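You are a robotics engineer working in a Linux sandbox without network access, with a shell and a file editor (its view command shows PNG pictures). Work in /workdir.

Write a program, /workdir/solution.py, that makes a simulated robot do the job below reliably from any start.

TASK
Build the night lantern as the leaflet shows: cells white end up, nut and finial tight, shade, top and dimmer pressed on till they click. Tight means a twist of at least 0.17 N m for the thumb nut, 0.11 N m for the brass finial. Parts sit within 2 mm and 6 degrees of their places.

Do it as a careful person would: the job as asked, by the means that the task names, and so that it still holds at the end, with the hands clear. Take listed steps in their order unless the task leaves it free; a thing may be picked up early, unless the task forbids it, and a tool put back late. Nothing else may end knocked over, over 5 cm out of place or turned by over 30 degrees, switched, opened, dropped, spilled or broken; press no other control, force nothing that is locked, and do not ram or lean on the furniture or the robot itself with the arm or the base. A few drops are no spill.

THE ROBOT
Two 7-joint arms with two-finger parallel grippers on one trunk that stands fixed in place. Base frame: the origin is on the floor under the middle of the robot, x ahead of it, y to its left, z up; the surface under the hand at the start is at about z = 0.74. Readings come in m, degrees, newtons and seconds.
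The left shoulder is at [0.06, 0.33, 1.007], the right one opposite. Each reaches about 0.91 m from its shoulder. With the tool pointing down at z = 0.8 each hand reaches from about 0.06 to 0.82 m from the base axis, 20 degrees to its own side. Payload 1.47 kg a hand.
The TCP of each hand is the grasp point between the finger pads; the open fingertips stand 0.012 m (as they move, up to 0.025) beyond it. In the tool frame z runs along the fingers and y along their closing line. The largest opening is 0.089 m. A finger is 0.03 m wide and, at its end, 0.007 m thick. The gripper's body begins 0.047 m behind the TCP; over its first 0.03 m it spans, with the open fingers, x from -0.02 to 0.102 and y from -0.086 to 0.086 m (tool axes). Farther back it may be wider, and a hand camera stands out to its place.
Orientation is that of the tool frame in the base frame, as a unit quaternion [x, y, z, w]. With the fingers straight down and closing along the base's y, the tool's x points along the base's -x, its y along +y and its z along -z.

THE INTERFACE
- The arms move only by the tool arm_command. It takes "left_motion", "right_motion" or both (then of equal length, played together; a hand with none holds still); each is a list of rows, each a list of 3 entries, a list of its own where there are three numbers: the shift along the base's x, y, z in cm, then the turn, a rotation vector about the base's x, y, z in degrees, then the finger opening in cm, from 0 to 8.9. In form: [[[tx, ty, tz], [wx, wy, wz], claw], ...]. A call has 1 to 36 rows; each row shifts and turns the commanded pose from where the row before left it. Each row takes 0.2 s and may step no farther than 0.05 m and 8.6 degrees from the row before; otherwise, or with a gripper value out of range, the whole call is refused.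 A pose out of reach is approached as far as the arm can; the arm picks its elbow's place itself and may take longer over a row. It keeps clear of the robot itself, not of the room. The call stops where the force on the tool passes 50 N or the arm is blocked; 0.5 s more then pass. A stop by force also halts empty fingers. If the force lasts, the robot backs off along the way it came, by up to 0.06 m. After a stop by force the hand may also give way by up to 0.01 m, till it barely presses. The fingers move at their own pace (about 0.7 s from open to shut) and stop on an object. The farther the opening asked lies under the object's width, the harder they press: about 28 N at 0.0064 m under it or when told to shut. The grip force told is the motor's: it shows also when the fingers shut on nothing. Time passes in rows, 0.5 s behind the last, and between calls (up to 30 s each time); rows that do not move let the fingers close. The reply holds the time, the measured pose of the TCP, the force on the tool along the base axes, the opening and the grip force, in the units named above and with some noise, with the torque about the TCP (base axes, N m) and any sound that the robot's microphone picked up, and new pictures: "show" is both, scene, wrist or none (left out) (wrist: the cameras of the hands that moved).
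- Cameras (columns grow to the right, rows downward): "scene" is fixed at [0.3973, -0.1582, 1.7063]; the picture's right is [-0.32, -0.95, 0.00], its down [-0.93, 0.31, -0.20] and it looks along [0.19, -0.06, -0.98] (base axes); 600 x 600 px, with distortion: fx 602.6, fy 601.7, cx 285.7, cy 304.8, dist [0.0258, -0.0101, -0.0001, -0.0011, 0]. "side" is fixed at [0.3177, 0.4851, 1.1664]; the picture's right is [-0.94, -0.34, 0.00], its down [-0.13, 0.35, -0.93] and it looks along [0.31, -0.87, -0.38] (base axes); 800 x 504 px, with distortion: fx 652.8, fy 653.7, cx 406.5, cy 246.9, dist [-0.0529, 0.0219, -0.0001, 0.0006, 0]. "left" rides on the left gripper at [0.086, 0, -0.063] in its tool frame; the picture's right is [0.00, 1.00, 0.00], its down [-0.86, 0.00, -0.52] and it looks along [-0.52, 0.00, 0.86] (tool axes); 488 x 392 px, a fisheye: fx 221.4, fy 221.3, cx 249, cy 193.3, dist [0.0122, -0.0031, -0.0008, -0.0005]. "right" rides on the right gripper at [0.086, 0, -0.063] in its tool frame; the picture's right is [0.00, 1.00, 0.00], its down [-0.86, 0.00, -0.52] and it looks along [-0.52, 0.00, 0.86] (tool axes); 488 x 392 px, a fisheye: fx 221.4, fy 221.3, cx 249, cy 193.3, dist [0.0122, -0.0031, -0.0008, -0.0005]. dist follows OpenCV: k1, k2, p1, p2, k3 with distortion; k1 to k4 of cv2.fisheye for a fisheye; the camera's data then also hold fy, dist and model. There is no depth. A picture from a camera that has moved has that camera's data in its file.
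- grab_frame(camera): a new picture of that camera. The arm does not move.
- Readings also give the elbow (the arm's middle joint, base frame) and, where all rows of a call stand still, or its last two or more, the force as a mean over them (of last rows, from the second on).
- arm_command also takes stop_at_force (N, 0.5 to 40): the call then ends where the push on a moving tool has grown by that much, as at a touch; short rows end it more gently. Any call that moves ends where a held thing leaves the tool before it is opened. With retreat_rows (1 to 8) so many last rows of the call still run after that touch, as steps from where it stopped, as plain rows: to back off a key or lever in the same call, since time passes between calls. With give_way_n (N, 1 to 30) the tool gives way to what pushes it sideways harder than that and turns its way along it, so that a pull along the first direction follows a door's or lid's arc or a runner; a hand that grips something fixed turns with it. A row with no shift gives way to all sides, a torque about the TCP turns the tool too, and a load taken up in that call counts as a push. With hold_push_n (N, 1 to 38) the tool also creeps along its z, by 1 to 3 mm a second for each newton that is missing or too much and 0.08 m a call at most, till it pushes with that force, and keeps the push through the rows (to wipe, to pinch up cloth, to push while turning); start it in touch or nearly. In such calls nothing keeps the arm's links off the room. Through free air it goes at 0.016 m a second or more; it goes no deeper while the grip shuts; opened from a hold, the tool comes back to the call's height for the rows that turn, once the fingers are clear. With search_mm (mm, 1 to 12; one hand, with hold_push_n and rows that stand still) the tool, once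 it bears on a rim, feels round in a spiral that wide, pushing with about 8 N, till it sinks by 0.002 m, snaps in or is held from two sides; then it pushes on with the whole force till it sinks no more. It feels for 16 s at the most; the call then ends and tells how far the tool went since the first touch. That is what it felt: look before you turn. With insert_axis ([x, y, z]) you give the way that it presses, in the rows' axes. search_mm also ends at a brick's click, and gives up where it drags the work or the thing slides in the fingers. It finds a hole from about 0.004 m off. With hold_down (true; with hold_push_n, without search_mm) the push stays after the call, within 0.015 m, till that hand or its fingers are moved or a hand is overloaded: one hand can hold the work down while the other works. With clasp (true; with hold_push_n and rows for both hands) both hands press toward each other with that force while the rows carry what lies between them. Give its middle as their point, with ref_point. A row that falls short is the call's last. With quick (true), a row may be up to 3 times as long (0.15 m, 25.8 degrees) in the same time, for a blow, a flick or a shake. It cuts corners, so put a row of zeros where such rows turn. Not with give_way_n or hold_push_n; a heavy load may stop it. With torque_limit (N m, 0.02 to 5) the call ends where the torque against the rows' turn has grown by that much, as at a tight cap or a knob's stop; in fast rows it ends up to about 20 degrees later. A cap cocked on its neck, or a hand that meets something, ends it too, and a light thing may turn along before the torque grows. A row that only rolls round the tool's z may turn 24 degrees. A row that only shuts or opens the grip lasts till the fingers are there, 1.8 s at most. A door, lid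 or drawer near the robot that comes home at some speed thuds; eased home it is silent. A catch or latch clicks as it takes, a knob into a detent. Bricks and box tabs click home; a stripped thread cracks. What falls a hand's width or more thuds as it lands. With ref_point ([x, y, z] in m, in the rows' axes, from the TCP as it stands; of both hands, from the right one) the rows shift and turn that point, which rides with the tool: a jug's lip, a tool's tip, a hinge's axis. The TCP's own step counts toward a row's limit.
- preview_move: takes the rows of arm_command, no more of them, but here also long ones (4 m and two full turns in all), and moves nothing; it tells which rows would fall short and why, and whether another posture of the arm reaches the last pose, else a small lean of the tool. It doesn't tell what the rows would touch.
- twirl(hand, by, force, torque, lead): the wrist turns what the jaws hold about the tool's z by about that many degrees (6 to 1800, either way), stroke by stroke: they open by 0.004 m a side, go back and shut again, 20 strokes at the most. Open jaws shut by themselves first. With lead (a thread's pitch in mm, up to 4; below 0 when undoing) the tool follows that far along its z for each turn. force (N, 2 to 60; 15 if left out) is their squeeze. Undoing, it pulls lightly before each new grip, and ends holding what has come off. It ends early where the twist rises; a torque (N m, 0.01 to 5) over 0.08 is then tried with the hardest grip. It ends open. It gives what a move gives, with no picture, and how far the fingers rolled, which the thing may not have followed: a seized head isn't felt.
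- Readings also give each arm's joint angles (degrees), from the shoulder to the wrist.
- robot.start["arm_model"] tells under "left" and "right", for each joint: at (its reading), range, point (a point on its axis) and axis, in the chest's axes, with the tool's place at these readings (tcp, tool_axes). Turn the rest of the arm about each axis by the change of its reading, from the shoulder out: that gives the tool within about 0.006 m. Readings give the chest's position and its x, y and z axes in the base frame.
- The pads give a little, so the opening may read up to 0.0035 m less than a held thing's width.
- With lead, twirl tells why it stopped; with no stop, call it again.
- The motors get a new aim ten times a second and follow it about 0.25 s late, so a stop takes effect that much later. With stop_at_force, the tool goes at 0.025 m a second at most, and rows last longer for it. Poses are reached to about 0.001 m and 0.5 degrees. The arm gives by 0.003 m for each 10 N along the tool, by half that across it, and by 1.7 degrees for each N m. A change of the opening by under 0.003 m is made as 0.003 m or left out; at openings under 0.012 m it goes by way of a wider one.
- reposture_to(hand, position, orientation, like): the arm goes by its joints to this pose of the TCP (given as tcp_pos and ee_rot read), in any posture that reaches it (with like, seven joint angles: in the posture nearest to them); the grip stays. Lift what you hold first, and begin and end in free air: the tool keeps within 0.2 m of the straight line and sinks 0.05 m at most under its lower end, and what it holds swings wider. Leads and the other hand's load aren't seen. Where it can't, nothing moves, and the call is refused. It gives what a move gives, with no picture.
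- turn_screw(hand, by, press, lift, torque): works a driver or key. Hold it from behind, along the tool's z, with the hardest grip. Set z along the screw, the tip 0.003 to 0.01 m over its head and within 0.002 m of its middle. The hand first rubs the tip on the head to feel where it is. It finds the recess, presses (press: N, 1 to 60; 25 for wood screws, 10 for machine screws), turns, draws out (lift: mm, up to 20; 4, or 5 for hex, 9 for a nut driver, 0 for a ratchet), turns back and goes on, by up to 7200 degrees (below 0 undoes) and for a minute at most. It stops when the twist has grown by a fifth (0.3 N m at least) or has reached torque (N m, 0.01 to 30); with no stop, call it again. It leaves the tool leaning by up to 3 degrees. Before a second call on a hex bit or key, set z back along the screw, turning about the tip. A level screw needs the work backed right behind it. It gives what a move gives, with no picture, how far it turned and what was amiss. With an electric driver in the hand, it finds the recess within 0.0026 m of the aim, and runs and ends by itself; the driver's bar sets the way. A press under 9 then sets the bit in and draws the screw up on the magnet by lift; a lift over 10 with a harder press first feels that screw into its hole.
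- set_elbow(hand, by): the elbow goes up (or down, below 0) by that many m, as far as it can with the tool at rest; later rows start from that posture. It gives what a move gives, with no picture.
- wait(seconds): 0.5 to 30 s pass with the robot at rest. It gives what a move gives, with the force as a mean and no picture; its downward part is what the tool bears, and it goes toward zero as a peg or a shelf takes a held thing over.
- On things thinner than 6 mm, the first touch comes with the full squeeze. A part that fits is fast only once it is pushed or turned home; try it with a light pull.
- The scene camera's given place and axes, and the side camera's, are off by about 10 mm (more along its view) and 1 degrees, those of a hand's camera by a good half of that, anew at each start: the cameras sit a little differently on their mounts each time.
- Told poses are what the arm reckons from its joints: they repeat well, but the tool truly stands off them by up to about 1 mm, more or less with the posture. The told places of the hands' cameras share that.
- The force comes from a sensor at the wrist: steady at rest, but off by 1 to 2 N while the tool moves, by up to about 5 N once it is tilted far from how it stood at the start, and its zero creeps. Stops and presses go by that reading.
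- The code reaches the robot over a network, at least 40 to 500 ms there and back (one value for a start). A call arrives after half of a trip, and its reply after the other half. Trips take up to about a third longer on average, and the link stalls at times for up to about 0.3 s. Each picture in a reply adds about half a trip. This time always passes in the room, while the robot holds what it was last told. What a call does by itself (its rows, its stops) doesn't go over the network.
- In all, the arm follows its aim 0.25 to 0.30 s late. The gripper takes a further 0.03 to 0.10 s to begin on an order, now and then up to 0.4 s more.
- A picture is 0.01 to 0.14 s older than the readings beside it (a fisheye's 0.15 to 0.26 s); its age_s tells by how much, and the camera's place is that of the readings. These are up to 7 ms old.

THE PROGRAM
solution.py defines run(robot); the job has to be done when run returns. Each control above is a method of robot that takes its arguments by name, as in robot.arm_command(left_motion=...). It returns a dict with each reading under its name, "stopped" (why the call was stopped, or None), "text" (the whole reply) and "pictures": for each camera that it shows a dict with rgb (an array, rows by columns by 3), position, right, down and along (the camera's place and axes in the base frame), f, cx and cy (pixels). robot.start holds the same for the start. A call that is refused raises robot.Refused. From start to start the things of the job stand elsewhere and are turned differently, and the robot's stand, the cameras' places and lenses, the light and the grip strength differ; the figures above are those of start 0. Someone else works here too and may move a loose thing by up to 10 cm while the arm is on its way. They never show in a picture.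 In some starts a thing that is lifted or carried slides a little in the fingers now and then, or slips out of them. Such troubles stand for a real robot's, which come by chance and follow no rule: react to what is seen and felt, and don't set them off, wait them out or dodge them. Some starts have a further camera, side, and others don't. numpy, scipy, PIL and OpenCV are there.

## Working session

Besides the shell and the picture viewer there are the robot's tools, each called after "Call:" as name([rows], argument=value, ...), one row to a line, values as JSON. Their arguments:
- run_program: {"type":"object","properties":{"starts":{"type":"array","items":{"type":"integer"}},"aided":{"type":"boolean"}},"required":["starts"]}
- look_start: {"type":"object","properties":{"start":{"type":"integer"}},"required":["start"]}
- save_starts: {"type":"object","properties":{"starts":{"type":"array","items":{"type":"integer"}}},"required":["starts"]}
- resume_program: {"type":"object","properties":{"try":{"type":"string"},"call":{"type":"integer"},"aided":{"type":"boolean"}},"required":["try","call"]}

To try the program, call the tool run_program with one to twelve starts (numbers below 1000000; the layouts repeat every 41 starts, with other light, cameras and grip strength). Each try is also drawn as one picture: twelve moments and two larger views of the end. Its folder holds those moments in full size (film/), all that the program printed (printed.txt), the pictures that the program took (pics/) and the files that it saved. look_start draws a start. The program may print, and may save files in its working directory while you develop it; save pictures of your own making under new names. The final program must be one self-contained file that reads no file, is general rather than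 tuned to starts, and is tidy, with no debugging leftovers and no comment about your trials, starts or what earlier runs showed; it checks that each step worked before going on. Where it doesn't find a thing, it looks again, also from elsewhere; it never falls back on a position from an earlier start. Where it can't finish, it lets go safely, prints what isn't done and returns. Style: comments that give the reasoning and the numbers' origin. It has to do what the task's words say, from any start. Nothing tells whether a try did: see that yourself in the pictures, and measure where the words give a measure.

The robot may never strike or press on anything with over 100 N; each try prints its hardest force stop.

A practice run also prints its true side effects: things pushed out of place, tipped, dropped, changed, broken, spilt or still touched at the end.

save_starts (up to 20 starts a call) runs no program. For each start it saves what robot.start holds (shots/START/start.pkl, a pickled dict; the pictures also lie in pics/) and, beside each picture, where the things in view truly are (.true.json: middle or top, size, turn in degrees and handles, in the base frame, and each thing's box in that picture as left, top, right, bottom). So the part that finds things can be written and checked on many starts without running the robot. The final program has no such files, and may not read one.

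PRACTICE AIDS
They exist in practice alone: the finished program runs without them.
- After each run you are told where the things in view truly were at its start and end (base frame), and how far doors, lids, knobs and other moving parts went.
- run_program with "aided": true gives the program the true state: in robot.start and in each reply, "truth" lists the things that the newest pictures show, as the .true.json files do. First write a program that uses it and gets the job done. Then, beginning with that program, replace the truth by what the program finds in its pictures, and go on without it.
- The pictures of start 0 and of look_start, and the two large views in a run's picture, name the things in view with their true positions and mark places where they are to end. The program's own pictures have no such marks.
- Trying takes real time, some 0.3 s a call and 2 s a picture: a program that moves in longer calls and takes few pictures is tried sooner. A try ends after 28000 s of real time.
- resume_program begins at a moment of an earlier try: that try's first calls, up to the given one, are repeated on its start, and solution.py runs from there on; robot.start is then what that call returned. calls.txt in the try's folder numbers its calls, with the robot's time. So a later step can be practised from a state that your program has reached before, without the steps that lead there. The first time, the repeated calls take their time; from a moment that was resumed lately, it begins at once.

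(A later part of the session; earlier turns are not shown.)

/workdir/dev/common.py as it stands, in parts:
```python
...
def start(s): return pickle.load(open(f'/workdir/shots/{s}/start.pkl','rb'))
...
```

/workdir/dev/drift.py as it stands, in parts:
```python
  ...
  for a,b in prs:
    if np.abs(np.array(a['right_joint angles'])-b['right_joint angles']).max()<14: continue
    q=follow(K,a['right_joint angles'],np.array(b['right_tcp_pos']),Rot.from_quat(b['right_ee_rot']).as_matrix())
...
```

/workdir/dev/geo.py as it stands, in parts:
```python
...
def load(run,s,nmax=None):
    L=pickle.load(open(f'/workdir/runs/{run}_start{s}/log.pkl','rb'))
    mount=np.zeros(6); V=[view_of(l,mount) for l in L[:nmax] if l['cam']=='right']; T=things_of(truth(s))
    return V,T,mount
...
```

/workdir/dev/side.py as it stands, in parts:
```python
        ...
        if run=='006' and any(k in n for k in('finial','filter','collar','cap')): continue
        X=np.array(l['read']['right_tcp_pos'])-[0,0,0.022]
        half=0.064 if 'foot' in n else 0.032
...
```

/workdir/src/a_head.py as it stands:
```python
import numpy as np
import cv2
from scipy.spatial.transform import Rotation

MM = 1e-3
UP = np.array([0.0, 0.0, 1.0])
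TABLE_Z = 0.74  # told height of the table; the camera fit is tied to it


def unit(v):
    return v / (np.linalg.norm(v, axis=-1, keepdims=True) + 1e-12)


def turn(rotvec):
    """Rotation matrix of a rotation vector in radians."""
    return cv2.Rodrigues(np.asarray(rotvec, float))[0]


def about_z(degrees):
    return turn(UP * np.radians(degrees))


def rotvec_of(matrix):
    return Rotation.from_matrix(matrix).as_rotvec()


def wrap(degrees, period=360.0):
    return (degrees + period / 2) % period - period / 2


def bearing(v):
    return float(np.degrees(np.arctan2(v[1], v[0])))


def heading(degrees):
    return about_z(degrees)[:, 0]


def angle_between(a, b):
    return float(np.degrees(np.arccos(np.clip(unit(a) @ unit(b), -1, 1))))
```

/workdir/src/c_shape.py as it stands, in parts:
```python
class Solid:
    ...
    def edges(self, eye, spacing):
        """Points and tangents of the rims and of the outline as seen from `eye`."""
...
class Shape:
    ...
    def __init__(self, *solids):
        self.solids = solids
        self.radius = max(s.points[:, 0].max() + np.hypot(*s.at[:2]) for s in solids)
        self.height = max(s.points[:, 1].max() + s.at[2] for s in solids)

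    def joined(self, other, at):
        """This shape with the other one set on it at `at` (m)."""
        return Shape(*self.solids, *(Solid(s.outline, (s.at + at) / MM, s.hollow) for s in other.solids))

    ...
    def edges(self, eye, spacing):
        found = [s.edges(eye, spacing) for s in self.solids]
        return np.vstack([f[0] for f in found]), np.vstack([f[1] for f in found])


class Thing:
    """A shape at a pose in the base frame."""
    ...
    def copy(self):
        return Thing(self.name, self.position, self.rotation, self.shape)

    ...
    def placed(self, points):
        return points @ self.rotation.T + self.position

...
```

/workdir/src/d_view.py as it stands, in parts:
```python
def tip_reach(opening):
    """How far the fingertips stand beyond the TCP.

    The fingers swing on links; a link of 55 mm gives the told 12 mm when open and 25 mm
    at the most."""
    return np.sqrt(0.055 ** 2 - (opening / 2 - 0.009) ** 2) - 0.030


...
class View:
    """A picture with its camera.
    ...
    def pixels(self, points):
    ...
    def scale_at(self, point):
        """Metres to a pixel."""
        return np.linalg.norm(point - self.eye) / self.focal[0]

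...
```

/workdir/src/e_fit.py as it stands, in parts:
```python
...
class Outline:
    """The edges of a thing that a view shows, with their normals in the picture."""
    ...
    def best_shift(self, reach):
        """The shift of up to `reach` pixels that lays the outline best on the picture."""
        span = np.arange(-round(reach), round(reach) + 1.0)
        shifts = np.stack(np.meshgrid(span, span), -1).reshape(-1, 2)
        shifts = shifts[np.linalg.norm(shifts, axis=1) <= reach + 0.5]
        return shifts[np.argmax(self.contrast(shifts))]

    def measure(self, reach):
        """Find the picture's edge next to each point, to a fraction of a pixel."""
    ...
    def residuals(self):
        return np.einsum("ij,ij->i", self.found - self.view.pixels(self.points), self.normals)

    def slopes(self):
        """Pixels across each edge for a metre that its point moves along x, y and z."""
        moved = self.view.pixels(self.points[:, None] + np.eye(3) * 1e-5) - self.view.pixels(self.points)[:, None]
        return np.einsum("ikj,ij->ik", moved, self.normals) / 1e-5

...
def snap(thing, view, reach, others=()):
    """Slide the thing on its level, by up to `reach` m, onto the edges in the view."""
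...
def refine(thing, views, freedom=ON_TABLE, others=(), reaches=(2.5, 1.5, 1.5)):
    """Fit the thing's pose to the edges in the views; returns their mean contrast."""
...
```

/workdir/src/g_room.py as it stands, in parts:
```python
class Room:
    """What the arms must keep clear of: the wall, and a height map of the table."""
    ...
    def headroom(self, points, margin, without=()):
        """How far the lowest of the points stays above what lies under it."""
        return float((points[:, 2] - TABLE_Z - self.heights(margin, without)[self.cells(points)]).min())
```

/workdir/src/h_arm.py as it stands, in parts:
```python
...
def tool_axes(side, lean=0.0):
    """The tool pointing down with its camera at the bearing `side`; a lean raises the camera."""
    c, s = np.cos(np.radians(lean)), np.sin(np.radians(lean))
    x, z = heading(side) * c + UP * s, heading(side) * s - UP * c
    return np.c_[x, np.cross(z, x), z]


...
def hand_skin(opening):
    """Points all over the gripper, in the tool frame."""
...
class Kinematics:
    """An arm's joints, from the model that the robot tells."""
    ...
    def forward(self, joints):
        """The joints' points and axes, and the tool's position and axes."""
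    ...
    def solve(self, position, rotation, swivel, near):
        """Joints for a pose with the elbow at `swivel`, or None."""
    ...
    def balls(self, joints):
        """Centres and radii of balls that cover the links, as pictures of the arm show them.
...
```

View /workdir/view/a.png

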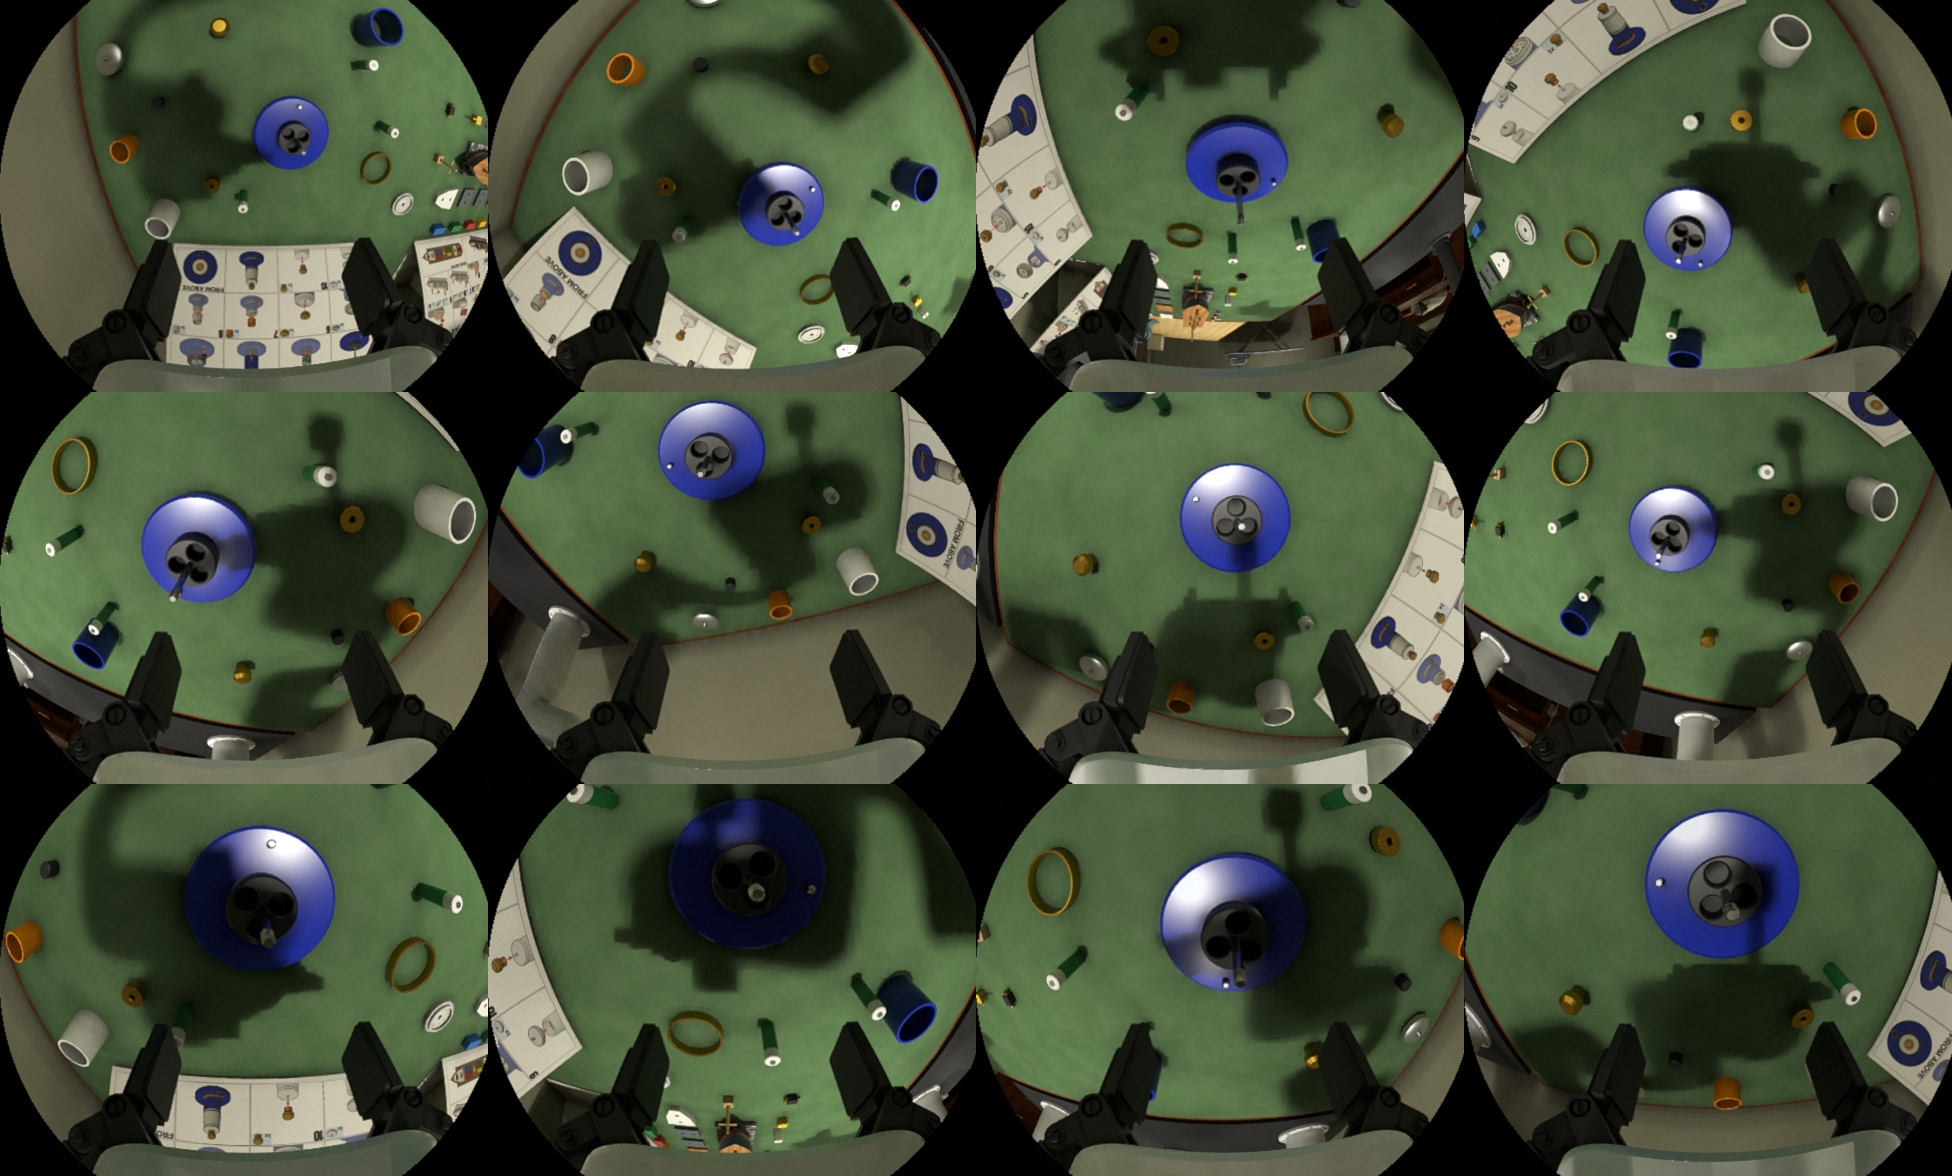

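```bash
cd /workdir; df -h . | tail -1; head -12 runs/006_start16/calls.txt; ls runs/006_start16/film; cat dev/t_ik.py
cat > solution.py <<'EOF'
import numpy as np, pickle, os, time
from scipy.spatial.transform import Rotation as Rot
EOF
cat src/a_head.py src/c_shape.py src/c2_parts.py src/d_view.py src/h_arm.py >> solution.py
cat >> solution.py <<'EOF'
def run(robot):
    print(os.getcwd(), os.path.exists('/workdir/src/a_head.py'), os.cpu_count())
    t=time.time(); a=np.random.rand(600,600); [a@a for _ in range(5)]; print('bench',time.time()-t)
    K=Kinematics(robot.start,'right'); q=np.array(robot.start['right_joint angles'])
    def go(p,R,sw):
        nonlocal q
        g=K.solve(np.array(p),R,sw,q)
        r=robot.reposture_to(hand='right',position=list(p),orientation=list(Rot.from_matrix(R).as_quat()),like=list(g))
        print('from',list(q),'to',list(g.round(1)),'got',r['right_joint angles'],r['right_tcp_pos'],r['time_s'],r['stopped']); q=np.array(r['right_joint angles'])
        return r
    go([0.45,-0.25,1.05],tool_axes(180),50)
    r=go([0.68,-0.25,0.92],tool_axes(330),50)
    print(r['text'])
    r=go([0.42,-0.15,0.92],tool_axes(90),50)
EOF
```

```text
/dev/vda        252G  1.7G   80G   3% /
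1 3.2 s arm_command
2 5.6 s reposture_to
3 8.9 s arm_command
4 10.2 s arm_command
5 12.5 s arm_command
6 14.2 s arm_command
7 16.1 s arm_command
8 18.6 s arm_command
9 20.9 s arm_command
10 21.1 s grab_frame
11 21.3 s grab_frame
12 23.1 s arm_command
00_0s.png
01_19s.png
02_37s.png
03_50s.png
04_69s.png
05_89s.png
06_108s.png
07_128s.png
08_152s.png
09_172s.png
10_207s.png
11_240s.png
import sys; sys.path.insert(0,'/workdir/dev')
from common import *
for f in ('a_head','c_shape','c2_parts','d_view','e_fit','g_room','h_arm'): exec(open(f'/workdir/src/{f}.py').read())
import time
np.set_printoptions(precision=3,suppress=True,linewidth=200)
print([(round(Kinematics(start(s),h).swivel(Kinematics(start(s),h).points)),)+tuple(int(x) for x in start(s)[h+'_joint angles'][:3]) for h in('right','left') for s in range(0,30,2)])
for h in('right','left'):
  K=Kinematics(start(0),h)
  for p,side,lean in [((.6,-.2,.85),180,0),((.34,-.34,.77),90,0),((.35,.09,.77),0,0),((.75,-.3,.77),0,0),((.79,.06,.77),28,30),((.83,-.21,.77),10,20),((.55,-.51,.8),90,-12),((.45,-.2,1.05),270,0)]:
    p=np.array(p)*[1,K.inward,1]; out=[]
    for sw in (-30,25,45,65,80):
        t=time.time();q=K.solve(p,tool_axes(side*K.inward,lean),sw,K.at); out.append(None if q is None else q.round().astype(int).tolist())
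    print(h,p,out,round(time.time()-t,3))
  if h=='right': print(len(hand_skin(0.05)))
```

Call:
run_program(starts=[19], aided=true)

```text
start 19: the program ran to its end; ended at 9 s after 3 calls; force stops 0; side effects: none; picture: runs/007_start19/film.png
truly, at the start (base frame, m): lantern foot middle [0.554, -0.145, 0.783], turned -98.0 degrees; green cell middle [0.441, -0.049, 0.765], turned 170.0 degrees; green cell middle [0.529, 0.003, 0.765], turned -86.0 degrees; green cell middle [0.659, -0.216, 0.765], turned -57.0 degrees; battery barrel middle [0.382, -0.032, 0.766], turned -88.0 degrees; brass collar middle [0.606, 0.014, 0.746], turned -103.0 degrees; light plate middle [0.682, 0.107, 0.747], turned -112.0 degrees; amber filter middle [0.566, -0.405, 0.757], turned 97.0 degrees; thumb nut middle [0.637, -0.266, 0.748], turned 149.0 degrees; lantern shade middle [0.699, -0.361, 0.766], turned -178.0 degrees; lantern top middle [0.422, -0.414, 0.753], turned 128.0 degrees; brass finial middle [0.403, -0.244, 0.754], turned 107.0 degrees; dimmer cap middle [0.501, -0.339, 0.747], turned 158.0 degrees; foremast middle [0.575, 0.165, 0.771], turned -90.0 degrees; anchor winch middle [0.475, 0.165, 0.747], turned -90.0 degrees; deck crane middle [0.475, 0.25, 0.755], turned -90.0 degrees
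truly, at the end (base frame, m): lantern foot middle [0.554, -0.145, 0.783], turned -98.0 degrees; green cell middle [0.441, -0.049, 0.765], turned 170.0 degrees; green cell middle [0.529, 0.003, 0.765], turned -86.0 degrees; green cell middle [0.659, -0.216, 0.765], turned -57.0 degrees; battery barrel middle [0.382, -0.032, 0.766], turned -88.0 degrees; brass collar middle [0.606, 0.014, 0.746], turned -103.0 degrees; light plate middle [0.682, 0.107, 0.747], turned -112.0 degrees; amber filter middle [0.566, -0.405, 0.757], turned 97.0 degrees; thumb nut middle [0.637, -0.266, 0.748], turned 149.0 degrees; lantern shade middle [0.699, -0.361, 0.766], turned -178.0 degrees; lantern top middle [0.422, -0.414, 0.753], turned 128.0 degrees; brass finial middle [0.403, -0.244, 0.754], turned 107.0 degrees; dimmer cap middle [0.501, -0.339, 0.747], turned 158.0 degrees; foremast middle [0.575, 0.165, 0.771], turned -90.0 degrees; anchor winch middle [0.475, 0.165, 0.747], turned -90.0 degrees; deck crane middle [0.475, 0.25, 0.755], turned -90.0 degrees
/workdir/runs/007_start19 True 2
bench 0.03989982604980469
from [np.float64(-64.1), np.float64(-36.9), np.float64(51.2), np.float64(122.7), np.float64(28.1), np.float64(83.4), np.float64(157.3)] to [np.float64(-69.8), np.float64(-42.7), np.float64(58.7), np.float64(117.0), np.float64(35.4), np.float64(88.8), np.float64(159.7)] got [-68.8, -41.6, 58.4, 117.3, 34.5, 88.1, 160.5] [0.4495, -0.2506, 1.0497] 1.8 None
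from [np.float64(-68.8), np.float64(-41.6), np.float64(58.4), np.float64(117.3), np.float64(34.5), np.float64(88.1), np.float64(160.5)] to [np.float64(-131.7), np.float64(-52.7), np.float64(112.3), np.float64(76.6), np.float64(48.2), np.float64(81.1), np.float64(12.7)] got [-131.7, -53.0, 112.1, 76.5, 48.4, 81.3, 12.8] [0.6802, -0.2501, 0.9199] 6.3 None
time_s: 6.3
left_tcp_pos: [0.5089, 0.0892, 1.0466]
left_ee_rot: [0.0, 1.0, 0.0, 0.0]
left_contact_force: [-0.1, 0.1, -0.1]
left_moment: [-0.02, -0.01, 0.0]
left_gripper_width: 0.0888
left_grasp_force: 0.1
left_joint angles: [6.1, 6.4, 23.5, 96.8, -2.6, 77.4, -149.9]
left_elbow: [0.138, 0.301, 1.2932]
right_tcp_pos: [0.6802, -0.2501, 0.9199]
right_ee_rot: [0.966, -0.26, 0.0, 0.001]
right_contact_force: [0.0, -0.2, -0.1]
right_moment: [0.02, 0.0, 0.0]
right_gripper_width: 0.0888
right_grasp_force: 0.0
right_joint angles: [-131.7, -53.0, 112.1, 76.5, 48.4, 81.3, 12.8]
right_elbow: [0.26, -0.1789, 1.1681]
chest position: [0.0002, -0.0001, 1.0069]
chest axes: [[1.0, 0.0, 0.0], [0.0, 1.0, 0.0], [0.0, 0.0, 1.0]]
from [np.float64(-131.7), np.float64(-53.0), np.float64(112.1), np.float64(76.5), np.float64(48.4), np.float64(81.3), np.float64(12.8)] to [np.float64(-58.7), np.float64(-46.5), np.float64(73.2), np.float64(131.8), np.float64(46.8), np.float64(72.5), np.float64(-100.2)] got [-56.4, -42.2, 72.8, 132.3, 43.1, 69.3, -97.5] [0.4196, -0.1498, 0.9205] 9.2 None
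```

```bash
cd /workdir; ls runs/007_start19/film runs/007_start19; cat runs/007_start19/calls.txt
```

```text
runs/007_start19:
calls.txt
film
film.png
pics
printed.txt
solution.py

runs/007_start19/film:
00_0s.png
01_0s.png
02_0s.png
03_6s.png
04_6s.png
05_6s.png
06_6s.png
07_6s.png
08_6s.png
09_9s.png
10_9s.png
11_9s.png
1 1.8 s reposture_to
2 6.3 s reposture_to
3 9.2 s reposture_to
```

View /workdir/runs/007_start19/film.png

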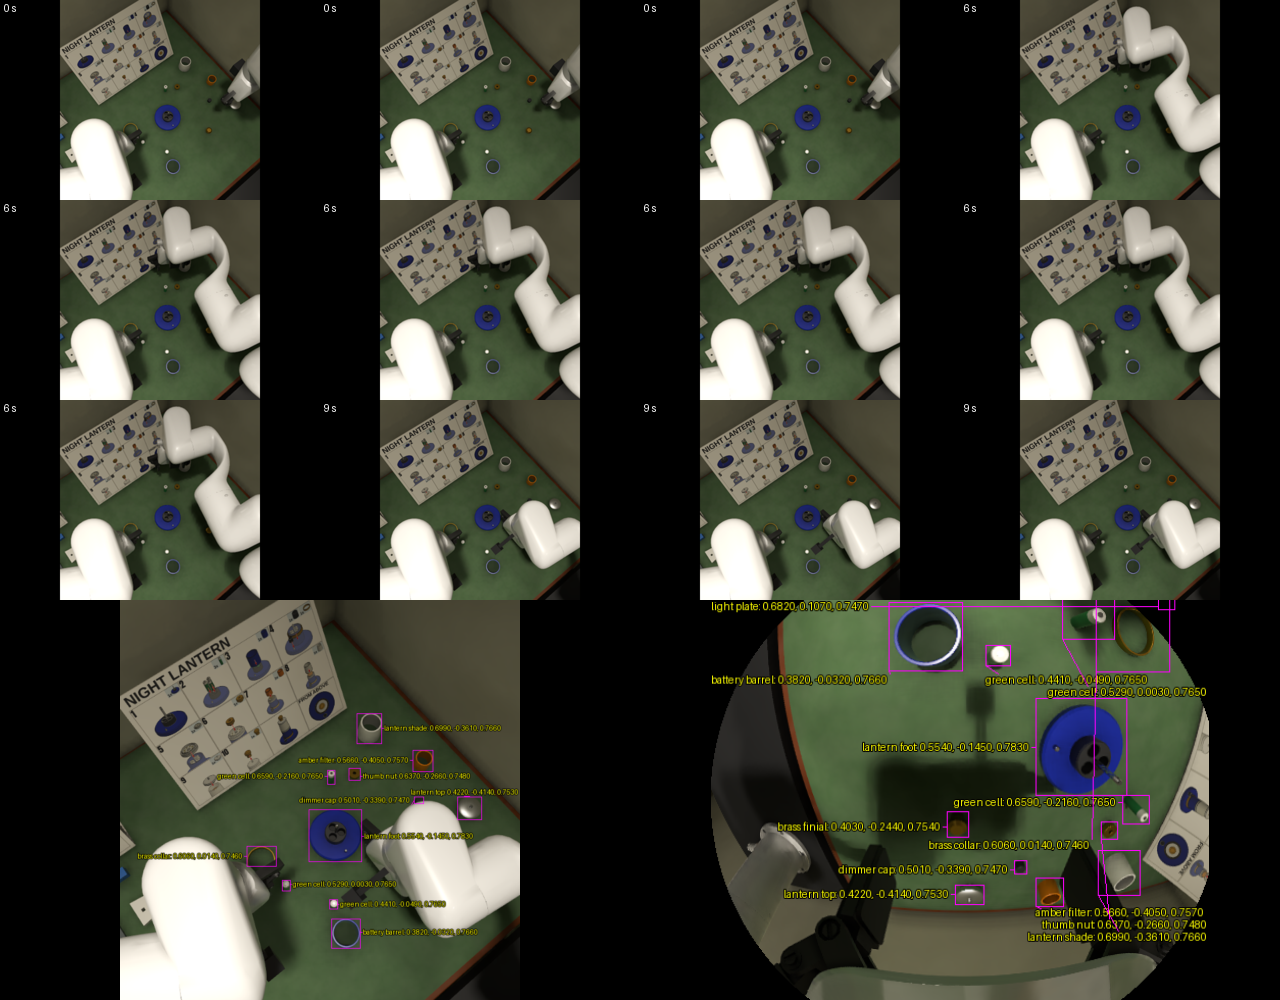

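```bash
cd /workdir; cat > src/i_motion.py <<'EOF'


class Trouble(Exception):
    """A step did not go as planned."""


SWIVELS = (50, 62, 38, 74, 26, 10)  # elbow leans to try: inward keeps it off the wall
CARRY_MARGIN = 0.018  # room kept all round on the way from place to place


class Arm:
    """One arm: its readings, its moves, and the check that they touch nothing."""

    def __init__(self, robot, hand, room):
        self.robot, self.hand, self.room = robot, hand, room
        self.model = Kinematics(robot.start, hand)
        self.mount = np.zeros(6)
        self.other = None
        self.load = None  # what the fingers hold, as a thing in the tool frame
        self.asked = OPEN
        self.read(robot.start)

    def read(self, reply):
        def value(name):
            return np.array(reply[f"{self.hand}_{name}"], float)
        self.position, self.axes = value("tcp_pos"), Rotation.from_quat(value("ee_rot")).as_matrix()
        self.joints, self.force = value("joint angles"), value("contact_force")
        self.opening = float(value("gripper_width"))

    def call(self, control, **arguments):
        reply = getattr(self.robot, control)(**arguments)
        self.read(reply)
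        return reply

    @property
    def side(self):
        return bearing(self.axes[:, 0])

    def carried(self):
        """The load where it is in the room."""
        return Thing(self.load.name, self.position + self.axes @ self.load.position, self.axes @ self.load.rotation, self.load.shape)

    def take_as_load(self, thing):
        self.load = Thing(thing.name, (thing.position - self.position) @ self.axes, self.axes.T @ thing.rotation, thing.shape)

    # Straight moves

    def rows(self, shift=np.zeros(3), swing=np.zeros(3), step=0.04, still=0, **options):
        """Shift (m) and turn (rad) in equal rows, then stand for `still` rows."""
        count = int(np.ceil(max(np.linalg.norm(shift) / step, np.linalg.norm(swing) / 0.14)))
        rows = [[(shift * 100 / count).tolist(), np.degrees(swing / count).tolist(), self.asked * 100] for _ in range(count)]
        rows += [[[0, 0, 0], [0, 0, 0], self.asked * 100]] * max(still, 0 if rows else 1)
        for first in range(0, len(rows), 36):
            reply = self.call("arm_command", **{f"{self.hand}_motion": rows[first:first + 36]}, **options)
            if reply["stopped"]:
                break
        return reply

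    def move(self, position, axes=None, **options):
        swing = np.zeros(3) if axes is None else rotvec_of(axes @ self.axes.T)
        return self.rows(position - self.position, swing, **options)

    def go(self, position, axes=None, **options):
        """A straight move through free air."""
        stopped = self.move(position, axes, **options)["stopped"]
        if stopped:
            raise Trouble(f"the {self.hand} arm was stopped: {stopped}")

    def settle(self, position, axes, within=0.2 * MM):
        """Go to a pose and take out what the arm stays off it."""
        for _ in range(4):
            if np.linalg.norm(position - self.position) < within and np.linalg.norm(rotvec_of(axes @ self.axes.T)) < 0.003:
                break
            self.go(position, axes, still=1)

    def grip(self, opening):
        self.asked = float(np.clip(opening, 0, OPEN))
        return self.rows()

    def look(self):
        """A picture from the hand at rest; the still row outlasts the camera's delay."""
        reply = self.rows(show="wrist")
        return View(reply["pictures"][self.hand], self.mount, (self.position, self.axes, self.opening))

    # Room to move

    def skin(self, opening):
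        points = hand_skin(opening)
        return points if self.load is None else np.vstack([points, self.load.placed(self.load.shape.skin)])

    def spare(self, joints, opening, margin, without=()):
        """How much more than the margin the arm at these joints has to spare (m)."""
        _, _, position, axes = self.model.forward(joints)
        skin = self.skin(opening) @ axes.T + position
        centres, radii = self.model.balls(joints)
        links = max(margin, 0.02)  # the links' forms are known less well than the hand's
        gaps = [self.room.headroom(skin, margin, without) - (margin if margin >= CARRY_MARGIN else 0),
                self.room.headroom(centres - UP * radii[:, None], 0.05, without) - links,
                skin[:, 1].min() - self.room.wall - margin,
                (centres[:, 1] - radii).min() - self.room.wall - links]
        others, sizes = self.other.model.balls(self.other.joints)
        others, sizes = np.vstack([others, self.other.position - self.other.axes[:, 2] * 0.06]), np.r_[sizes, 0.11]
        mine, radii = np.vstack([centres, position - axes[:, 2] * 0.06]), np.r_[radii, 0.11]
        gaps.append((np.linalg.norm(mine[:, None] - others, axis=-1) - sizes - radii[:, None]).min() - links)
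        return min(gaps)

    def postures(self, position, axes, swivels=SWIVELS):
        for swivel in swivels:
            joints = self.model.solve(position, axes, swivel, self.joints)
            if joints is not None:
                yield joints

    def posture(self, position, axes, margin=CARRY_MARGIN):
        """Joints for a pose with room to spare, or None."""
        return next((q for q in self.postures(position, axes) if self.spare(q, self.asked, margin) >= 0), None)

    def route(self, goal):
        """Postures through which the arm gets to the goal by turning its joints evenly."""
        def spare(joints):
            return self.spare(joints, max(self.asked, self.opening), CARRY_MARGIN)

        def free(a, b):
            count = 2 + int(np.abs(b - a).max() / 3)
            least = min(0, spare(a), spare(b)) - 1 * MM  # a tight end may be left the way it lies
            return all(spare(q) >= least for q in np.linspace(a, b, count + 1)[1:-1])

        if free(self.joints, goal):
            return [goal]
        ends = [self.model.forward(q)[2:] for q in (self.joints, goal)]
        random = np.random.default_rng(0)
        from_here, to_goal = [], []
        for attempt in range(150):
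            # Ways by one or two places in between, at first close to the direct one.
            position, axes = ends[attempt % 2]
            spread = min(0.2, 0.03 + 0.003 * attempt)
            position = position + random.uniform(0, 0.6) * (ends[1 - attempt % 2][0] - position)
            position = position + random.uniform([-1, -0.4 * self.model.inward, 0], [0.4, self.model.inward, 1]) * spread
            via = self.posture(position, tool_axes(bearing(axes[:, 0]) + random.uniform(-600, 600) * spread))
            if via is None:
                continue
            first, last = free(self.joints, via), free(via, goal)
            if first and last:
                return [via, goal]
            for a, b in [(via, q) for q in to_goal[-4:] if first] + [(q, via) for q in from_here[-4:] if last]:
                if free(a, b):
                    return [a, b, goal]
            from_here += [via] * first
            to_goal += [via] * last
        raise Trouble(f"no free way for the {self.hand} arm")

    def travel(self, position, axes, joints=None):
        """Go to a pose by the joints: rows would let the elbow drift toward the wall."""
        joints = self.posture(position, axes) if joints is None else joints
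        if joints is None:
            raise Trouble(f"the {self.hand} hand has no room at {position.round(3)}")
        route = self.route(joints)
        poses = [self.model.forward(q)[2:] for q in route[:-1]] + [(position, axes)]
        for q, (place, tool) in zip(route, poses):
            try:
                reply = self.call("reposture_to", hand=self.hand, position=place.tolist(),
                                  orientation=Rotation.from_matrix(tool).as_quat().tolist(), like=q.tolist())
            except self.robot.Refused as refusal:
                raise Trouble(f"the {self.hand} arm refused a move: {refusal}")
            if reply["stopped"]:
                raise Trouble(f"the {self.hand} arm was stopped: {reply['stopped']}")
EOF
python3 - <<'EOF'
p='/workdir/src/c_shape.py'; s=open(p).read()
s=s.replace("""        self.height = max(s.points[:, 1].max() + s.at[2] for s in solids)
""","""        self.height = max(s.points[:, 1].max() + s.at[2] for s in solids)
        self.skin = np.vstack([s.edges(UP, 4 * MM)[0] for s in solids])  # points round its rims
""")
open(p,'w').write(s)
EOF
cat > dev/logger.py <<'EOF'


import pickle, traceback, time as _time
class Logged:
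    """dev only: records calls and replies"""
    def __init__(self, robot):
        self._robot, self.start, self.Refused, self.log = robot, robot.start, robot.Refused, []
        self.truth = robot.start.get('truth'); self.last = robot.start
    def __getattr__(self, name):
        def call(**kw):
            try: r = getattr(self._robot, name)(**kw)
            except self.Refused as e:
                self.log.append((name, kw, str(e))); raise
            self.log.append((name, kw, r))
            if r.get('truth'): self.truth = r['truth']
            if 'time_s' in r: self.last = r
            return r
        return call
    def save(self):
        pickle.dump((self.start, self.log), open('log.pkl', 'wb'))
EOF
cat > dev/build.py <<'EOF'
import sys,glob
files=sorted(glob.glob('/workdir/src/*.py'),key=lambda f:f.split('/')[-1].replace('c2','cz'))
upto=sys.argv[1]
files=[f for f in files if f.split('/')[-1][0]<=upto]
s=''.join(open(f).read() for f in files+sys.argv[2:])
open('/workdir/solution.py','w').write(s)
compile(s,'solution.py','exec'); print(len(s.splitlines()),'lines')
EOF
cat > dev/x1.py <<'EOF'

np.set_printoptions(precision=2,suppress=True,linewidth=200)
NAME={'lantern foot':'foot','green cell':'cell','battery barrel':'barrel','brass collar':'collar','light plate':'plate','amber filter':'filter','thumb nut':'nut','lantern shade':'shade','lantern top':'top','brass finial':'finial','dimmer cap':'dimmer'}
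def things_of(T): return [Thing(NAME[t['name']],[*t['centre'][:2],0.74],about_z(t['yaw'])) for t in T if t['name'] in NAME]
def bundle(views,things,mount,reaches=(3,2,1.5,1.5),view_sd=0.3e-3):
    for reach in reaches:
        n=6+3*len(things)+3*len(views); rows=[]
        for j,v in enumerate(views):
            for i,t in enumerate(things):
                if np.linalg.norm(t.middle-v.eye)>0.4: continue
                o=Outline(v,t,[u for u in things if u is not t])
                if o.count<8: continue
                o.measure(reach); s=o.slopes(); J=np.zeros((o.count,n))
                J[:,:3]=-s@v.told_axes; J[:,3:6]=-np.cross(o.points-v.eye,s)@v.axes
                J[:,6+3*i:8+3*i]=s[:,:2]
                if t.name=='foot': J[:,8+3*i]=np.cross(o.points-t.middle,s)[:,2]
                k=6+3*len(things)+3*j; J[:,k:k+3]=-s
                rows.append((J,o.residuals(),o.weights))
        J,r,w0=(np.concatenate(x) for x in zip(*rows))
        sd=np.r_[[.01]*3,[.02]*3,np.tile([.01,.01,.1],len(things)),[view_sd]*(3*len(views))]
        off=np.zeros(n); off[6+3*len(things):]=np.concatenate([getattr(v,'off',np.zeros(3)) for v in views])
        x=np.zeros(n);Pm=1/sd**2
        for sc in reach*np.array([1,.7,.5,.5]):
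            w=w0/(1+((r-J@x)/sc)**2)**2
            x=np.linalg.solve((J.T*w)@J+np.diag(Pm),(J.T*w)@r-Pm*off)
        mount+=x[:6]
        for i,t in enumerate(things): t.move(np.r_[x[6+3*i:8+3*i],0,0,0,x[8+3*i]])
        for j,v in enumerate(views):
            d=x[6+3*len(things)+3*j:][:3]; v.off=getattr(v,'off',np.zeros(3))+d; v.told_position=v.told_position+d
    return np.sqrt(np.average((r-J@x)**2,weights=w))
def coarse(views,things,mount):
    for it in range(2):
        A=[];b=[]
        for v in views:
            for t in things:
                if t.name not in('foot','barrel','shade','filter','collar','plate','top') or np.linalg.norm(t.middle-v.eye)>0.35: continue
                o=Outline(v,t,spacing=5)
                if o.count<30: continue
                sh=o.best_shift(0.014/v.scale_at(t.middle)); c=o.points.mean(0); u0=v.pixels(c); Jm=[]
                for k in range(6):
                    mount[k]+=1e-5; Jm.append((v.pixels(c)-u0)/1e-5); mount[k]-=1e-5
                A.append(np.array(Jm).T); b.append(sh)
        A=np.vstack(A);b=np.concatenate(b);x=np.zeros(6)
        for sc in (20,10,5,3,2,2):
            w=1/(1+((b-A@x)/sc)**2); x=np.linalg.solve((A.T*w)@A+np.diag(1/np.array([.01]*3+[.02]*3)**2),(A.T*w)@b)
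        mount+=x
# width, tips above underside, seat z, entry z (underside when it first can touch)
SPEC=dict(cell=(14.4,34,17,35),barrel=(53.6,32,16,35),dimmer=(16.8,5,16,22.5),collar=(60,5,16,68),plate=(54,1.5,68,87),nut=(24.6,8,76,87),
          filter=(37.7,16,76,82),shade=(48.5,36,76,82),top=(50,6.5,122,128),finial=(25,13,141,148))
def extra(r):
    return [l for l in r['text'].splitlines() if not l.startswith(('left_','right_','chest','time_s'))]
def run(robot):
    robot=Logged(robot)
    try: job(robot)
    except Exception: traceback.print_exc()
    robot.save()
def job(robot):
    room=Room(); arm=Arm(robot,'right',room); left=Arm(robot,'left',room); arm.other,left.other=left,arm
    T=robot.start['truth']; room.wall=-0.5
    room.things=things=things_of(T); foot=things[0]
    left.travel(np.array([0.33,0.42,1.08]),tool_axes(270))
    views=[]
    for side,lean,z in [(180,0,0.97),(225,15,0.93),(280,-15,0.92),(330,20,0.92),(20,0,0.90),(70,-15,0.95),(110,10,0.92)]:
        arm.travel(np.r_[foot.position[:2],z],tool_axes(side,lean)); views.append(arm.look())
    coarse(views,things,arm.mount); print('rms',bundle(views,things,arm.mount),arm.mount*1e3)
    local=[]
    for side in (110,20,290,200):
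        arm.travel(np.r_[foot.position[:2],0.875],tool_axes(side)); local.append(arm.look())
    print('rms',bundle(views+local,things,arm.mount),arm.mount*1e3)
    print('foot',foot.position*1e3); refine(foot,local,np.eye(6)[[0,1,2,5]]); print('foot',foot.position*1e3,bearing(foot.rotation[:,0]))
    for v in local:
        f=foot.copy(); refine(f,[v],np.eye(6)[[0,1,2,5]]); print('  single',(f.position-foot.position)*1e3)
    def tell(tag,r,base=None):
        z=(arm.carried().position-foot.position)*1e3 if arm.load else None
        print('   ',tag,len(robot.log),'t',r['time_s'],'part',z,'F',arm.force,'M',r['right_moment'],'w',round(arm.opening*1e3,1),r['right_grasp_force'],r['stopped'],extra(r))
    cells=[t for t in things if t.name=='cell']
    order=[(c,SOCKETS[k]) for k,c in enumerate(cells)]+[(next(t for t in things if t.name==n),PIN if n=='dimmer' else np.zeros(3)) for n in('barrel','dimmer','collar','plate','nut','filter','shade','top','finial')]
    for t,at in order:
        w,tips,seat,entry=np.array(SPEC[t.name])*MM; n=t.name
        print(n,'call',len(robot.log))
        opening=min(OPEN,w+0.014); out=bearing(foot.rotation@at) if at.any() else 20.
        offset={'cell':-7*MM,'dimmer':-5*MM}.get(n,0)
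        if n=='collar': out=bearing(foot.rotation@PIN)
        if abs(wrap(out-147))<25: out+=180; offset=-offset
        # plan
        best=None
        for side in range(0,360,15):
            ax=tool_axes(side); p=t.position+UP*(tips+tip_reach(w))-ax[:,0]*offset
            for q in arm.postures(p,ax,(50,62,38)):
                for m in (0.012,0.008,0.005,0.003):
                    if arm.spare(q,opening,m,(t,))>=0: break
                else: continue
                cost=-m*1e4+abs(q[6]-arm.joints[6])*0.2
                if best is None or cost<best[0]: best=cost,side,m
                break
        if best is None: print('no grasp'); return
        ax=tool_axes(best[1]); arm.grip(opening)
        hover=t.position+UP*(t.shape.height+0.05)-ax[:,0]*0.02
        while arm.posture(hover,ax) is None and hover[2]<1: hover[2]+=0.01
        arm.travel(hover,ax); v=arm.look(); p0=t.position.copy()
        tt=[x for x in things_of(robot.truth) if x.name==n]; tt=min(tt,key=lambda x:np.linalg.norm(x.position-t.position))
        if np.linalg.norm(tt.position-t.position)>0.01: print('moved!'); t.position=tt.position; arm.travel(t.position+hover-p0,ax); hover=arm.position.copy(); v=arm.look()
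        others=[u for u in things if u is not t]
        snap(t,v,0.004,others); c=refine(t,[v],ON_TABLE,others); print('   look',best,(t.position-p0)*1e3,c)
        p=t.position+UP*(tips+tip_reach(w))-ax[:,0]*offset
        arm.go(p+UP*(t.shape.height-tips+0.006),ax); arm.settle(p,ax)
        r=arm.grip(w-0.007); arm.take_as_load(t); things.remove(t); tell('grip',r)
        arm.go(np.r_[arm.position[:2],hover[2]+0.04]); v=arm.look()
        h=arm.carried(); h0=h.position.copy(); c=refine(h,[v],np.c_[arm.axes.T[[0,1]],np.zeros((2,3))]); print('   in hand xy',(h.position-h0)@arm.axes*1e3,c)
        h3=arm.carried(); c=refine(h3,[v],IN_SPACE); print('   in hand xyz',(h3.position-h0)@arm.axes*1e3,c)
        arm.take_as_load(h); print('   load',arm.load.position*1e3,arm.load.axis)
        ax=tool_axes(out); goal=foot.placed(at*MM+UP*seat)
        def tcp(z): return foot.placed(at*MM+UP*z)-ax@arm.load.position
        top=foot.shape.height if n!='dimmer' else 0.087
        arm.travel(tcp(top+0.025),ax); v=arm.look()
        f=foot.copy(); c=refine(f,[v],IN_SPACE,[arm.carried()]); print('   foot seen',(f.position-foot.position)*1e3,c)
        if n in('barrel',): pre=0.071
        elif n=='shade': pre=0.113
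        else: pre=entry+0.003
        arm.go(tcp(pre+0.004),ax); arm.settle(tcp(pre),ax); v=arm.look(); tell('hover',robot.last)
        h=arm.carried(); h0=h.position.copy(); c=refine(h,[v],np.c_[arm.axes.T[[0,1]],np.zeros((2,3))]); print('   in hand xy',(h.position-h0)@arm.axes*1e3,c)
        end=seat-0.004 if n!='collar' else 0.021
        r=arm.rows(UP*(end-pre),step=0.002,stop_at_force=5); tell('down',r)
        z=(arm.carried().position-foot.position)[2]
        if r['stopped'] and z>entry-0.002 and n not in('nut','finial'):
            r=arm.rows(still=10,hold_push_n=8,search_mm=4); tell('search',r)
            z=(arm.carried().position-foot.position)[2]
            if z>end+0.007: r=arm.rows(UP*(end-z),step=0.002,stop_at_force=5); tell('down',r)
        if n in('nut','finial'):
            r=arm.rows(still=5,hold_push_n=3); tell('push',r)
            for k in range(6):
                r=arm.call('twirl',hand='right',by=720,force=15,torque=0.24 if n=='nut' else 0.16,lead=2); tell('twirl',r)
                if 'tight' in r['text'] or 'twist' in r['text'] or r['stopped']: break
            arm.asked=arm.opening
        elif n!='collar':
            for f in (6,12,20,30) if n in('shade','top','dimmer') else (6,):
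                r=arm.rows(still=6,hold_push_n=f); tell(f'push{f}',r)
                if 'click' in r['text']: break
        v=arm.look()
        r=arm.grip(w+0.008); tell('open',r); arm.load=None
        foot.shape=foot.shape.joined(SHAPES[n],at*MM+UP*seat)
        arm.go(np.r_[arm.position[:2],0.74+foot.shape.height+0.05]); v=arm.look()
        print('   truth',[(x['name'],x['centre'],x['foot_top_z'],x['tilt'],x['yaw']) for x in robot.truth if NAME.get(x['name']) in(n,'foot') and np.linalg.norm(np.array(x['centre'][:2])-foot.position[:2])<0.07])
EOF
python3 dev/build.py i dev/logger.py dev/x1.py
```

```text
930 lines
```

Call:
run_program(starts=[19], aided=true)

```text
start 19: the program ran to its end; ended at 247 s after 183 calls; force stops 0; side effects: none; picture: runs/008_start19/film.png
truly, at the start (base frame, m): lantern foot middle [0.554, -0.145, 0.783], turned -98.0 degrees; green cell middle [0.441, -0.049, 0.765], turned 170.0 degrees; green cell middle [0.529, 0.003, 0.765], turned -86.0 degrees; green cell middle [0.659, -0.216, 0.765], turned -57.0 degrees; battery barrel middle [0.382, -0.032, 0.766], turned -88.0 degrees; brass collar middle [0.606, 0.014, 0.746], turned -103.0 degrees; light plate middle [0.682, 0.107, 0.747], turned -112.0 degrees; amber filter middle [0.566, -0.405, 0.757], turned 97.0 degrees; thumb nut middle [0.637, -0.266, 0.748], turned 149.0 degrees; lantern shade middle [0.699, -0.361, 0.766], turned -178.0 degrees; lantern top middle [0.422, -0.414, 0.753], turned 128.0 degrees; brass finial middle [0.403, -0.244, 0.754], turned 107.0 degrees; dimmer cap middle [0.501, -0.339, 0.747], turned 158.0 degrees; foremast middle [0.575, 0.165, 0.771], turned -90.0 degrees; anchor winch middle [0.475, 0.165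, 0.747], turned -90.0 degrees; deck crane middle [0.475, 0.25, 0.755], turned -90.0 degrees
truly, at the end (base frame, m): lantern foot middle [0.553, -0.145, 0.783], turned -99.0 degrees; green cell middle [0.565, -0.147, 0.781], turned -138.0 degrees; green cell middle [0.549, -0.134, 0.781], turned 11.0 degrees; green cell middle [0.546, -0.155, 0.781], turned 70.0 degrees; battery barrel middle [0.553, -0.144, 0.782], turned 36.0 degrees; brass collar middle [0.554, -0.145, 0.806], turned -128.0 degrees; light plate middle [0.682, 0.107, 0.747], turned -112.0 degrees; amber filter middle [0.566, -0.405, 0.757], turned 97.0 degrees; thumb nut middle [0.637, -0.266, 0.748], turned 149.0 degrees; lantern shade middle [0.699, -0.361, 0.766], turned -178.0 degrees; lantern top middle [0.422, -0.414, 0.753], turned 128.0 degrees; brass finial middle [0.403, -0.244, 0.754], turned 107.0 degrees; dimmer cap middle [0.51, -0.139, 0.764], turned 155.0 degrees; lantern leaflet middle [0.877, -0.152, 0.873], turned -91.0 degrees; foremast middle [0.575, 0.165, 0.771], turned -90.0 degrees; anchor winch middle [0.475, 0.165, 0.747], turned -90.0 degrees
.8 27.5 None ["right joints allow a turn about the tool's z of: [190.0, -200.0]"]
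    push12 152 t 209.8 part [-43.5    5.78  17.54] F [-5.1 -0.7 10.9] M [-0.04, 0.06, 0.0] w 16.8 27.9 None ["right joints allow a turn about the tool's z of: [190.0, -200.0]"]
    push20 153 t 211.6 part [-42.94   5.62  15.15] F [-6.4 -1.7 18.2] M [-0.11, 0.1, 0.02] w 16.8 28.0 None ["right joints allow a turn about the tool's z of: [190.0, -200.0]", 'heard: snap']
    push30 154 t 213.4 part [-42.11   5.53  11.37] F [-11.2  -1.6  30. ] M [-0.06, 0.11, 0.03] w 16.4 27.8 None ["right joints allow a turn about the tool's z of: [190.0, -200.0]"]
    open 156 t 215.7 part [-41.25   5.03  11.48] F [ 0.   0.1 -0.3] M [-0.03, 0.0, 0.0] w 24.4 0.0 None ["right joints allow a turn about the tool's z of: [190.0, -200.0]"]
   truth [('lantern foot', [0.553, -0.145, 0.783], [0.74, 0.827], 0, -99.0), ('dimmer cap', [0.51, -0.139, 0.764], [0.756, 0.771], 0, 155.0)]
collar call 158
   look (np.float64(-119.03118140749432), 15, 0.012) [-0.29 -0.7  -0.  ] 0.37120890617370605
    grip 168 t 229.2 part [ 52.22 158.02  -0.02] F [ 0.1  0.2 -0.1] M [-0.05, 0.02, 0.0] w 59.6 26.9 None ["right joints allow a turn about the tool's z of: [190.0, -190.0]"]
   in hand xy [-0.65 -0.02  0.  ] 0.395284503698349
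   in hand xyz [-0.24 -0.03 -0.4 ] 0.39742398262023926
   load [-1.13  0.22 25.5 ] [-0.    0.01 -1.  ]
   foot seen [-0.7  -0.3   0.42] 0.32706570625305176
    hover 178 t 241.0 part [-0.29 -0.01 71.18] F [ 0.2  0.1 -0.6] M [-0.02, 0.02, 0.0] w 59.6 27.3 None ["right joints allow a turn about the tool's z of: [190.0, -190.0]"]
   in hand xy [-0.18 -0.45  0.  ] 0.3724054992198944
    down 179 t 243.2 part [-0.49 -0.01 59.48] F [ 0.2 -0.1  0.1] M [-0.04, 0.01, 0.02] w 59.6 27.1 stopped in row 8 (right hand): the force on the tool changed by as much as was asked; the commanded pose now lies on the row's line, as far along as the tool got ["right joints allow a turn about the tool's z of: [190.0, -190.0]", "stopped in row 8 (right hand): the force on the tool changed by as much as was asked; the commanded pose now lies on the row's line, as far along as the tool got"]
    open 181 t 245.1 part [-0.39 -0.01 59.48] F [0.1 0.2 0. ] M [-0.04, 0.01, 0.02] w 68.4 0.1 None ["right joints allow a turn about the tool's z of: [190.0, -190.0]"]
   truth [('lantern foot', [0.553, -0.145, 0.783], [0.74, 0.827], 0, -99.0), ('brass collar', [0.554, -0.145, 0.806], [0.793, 0.819], 11, -128.0)]
plate call 183
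no grasp
```

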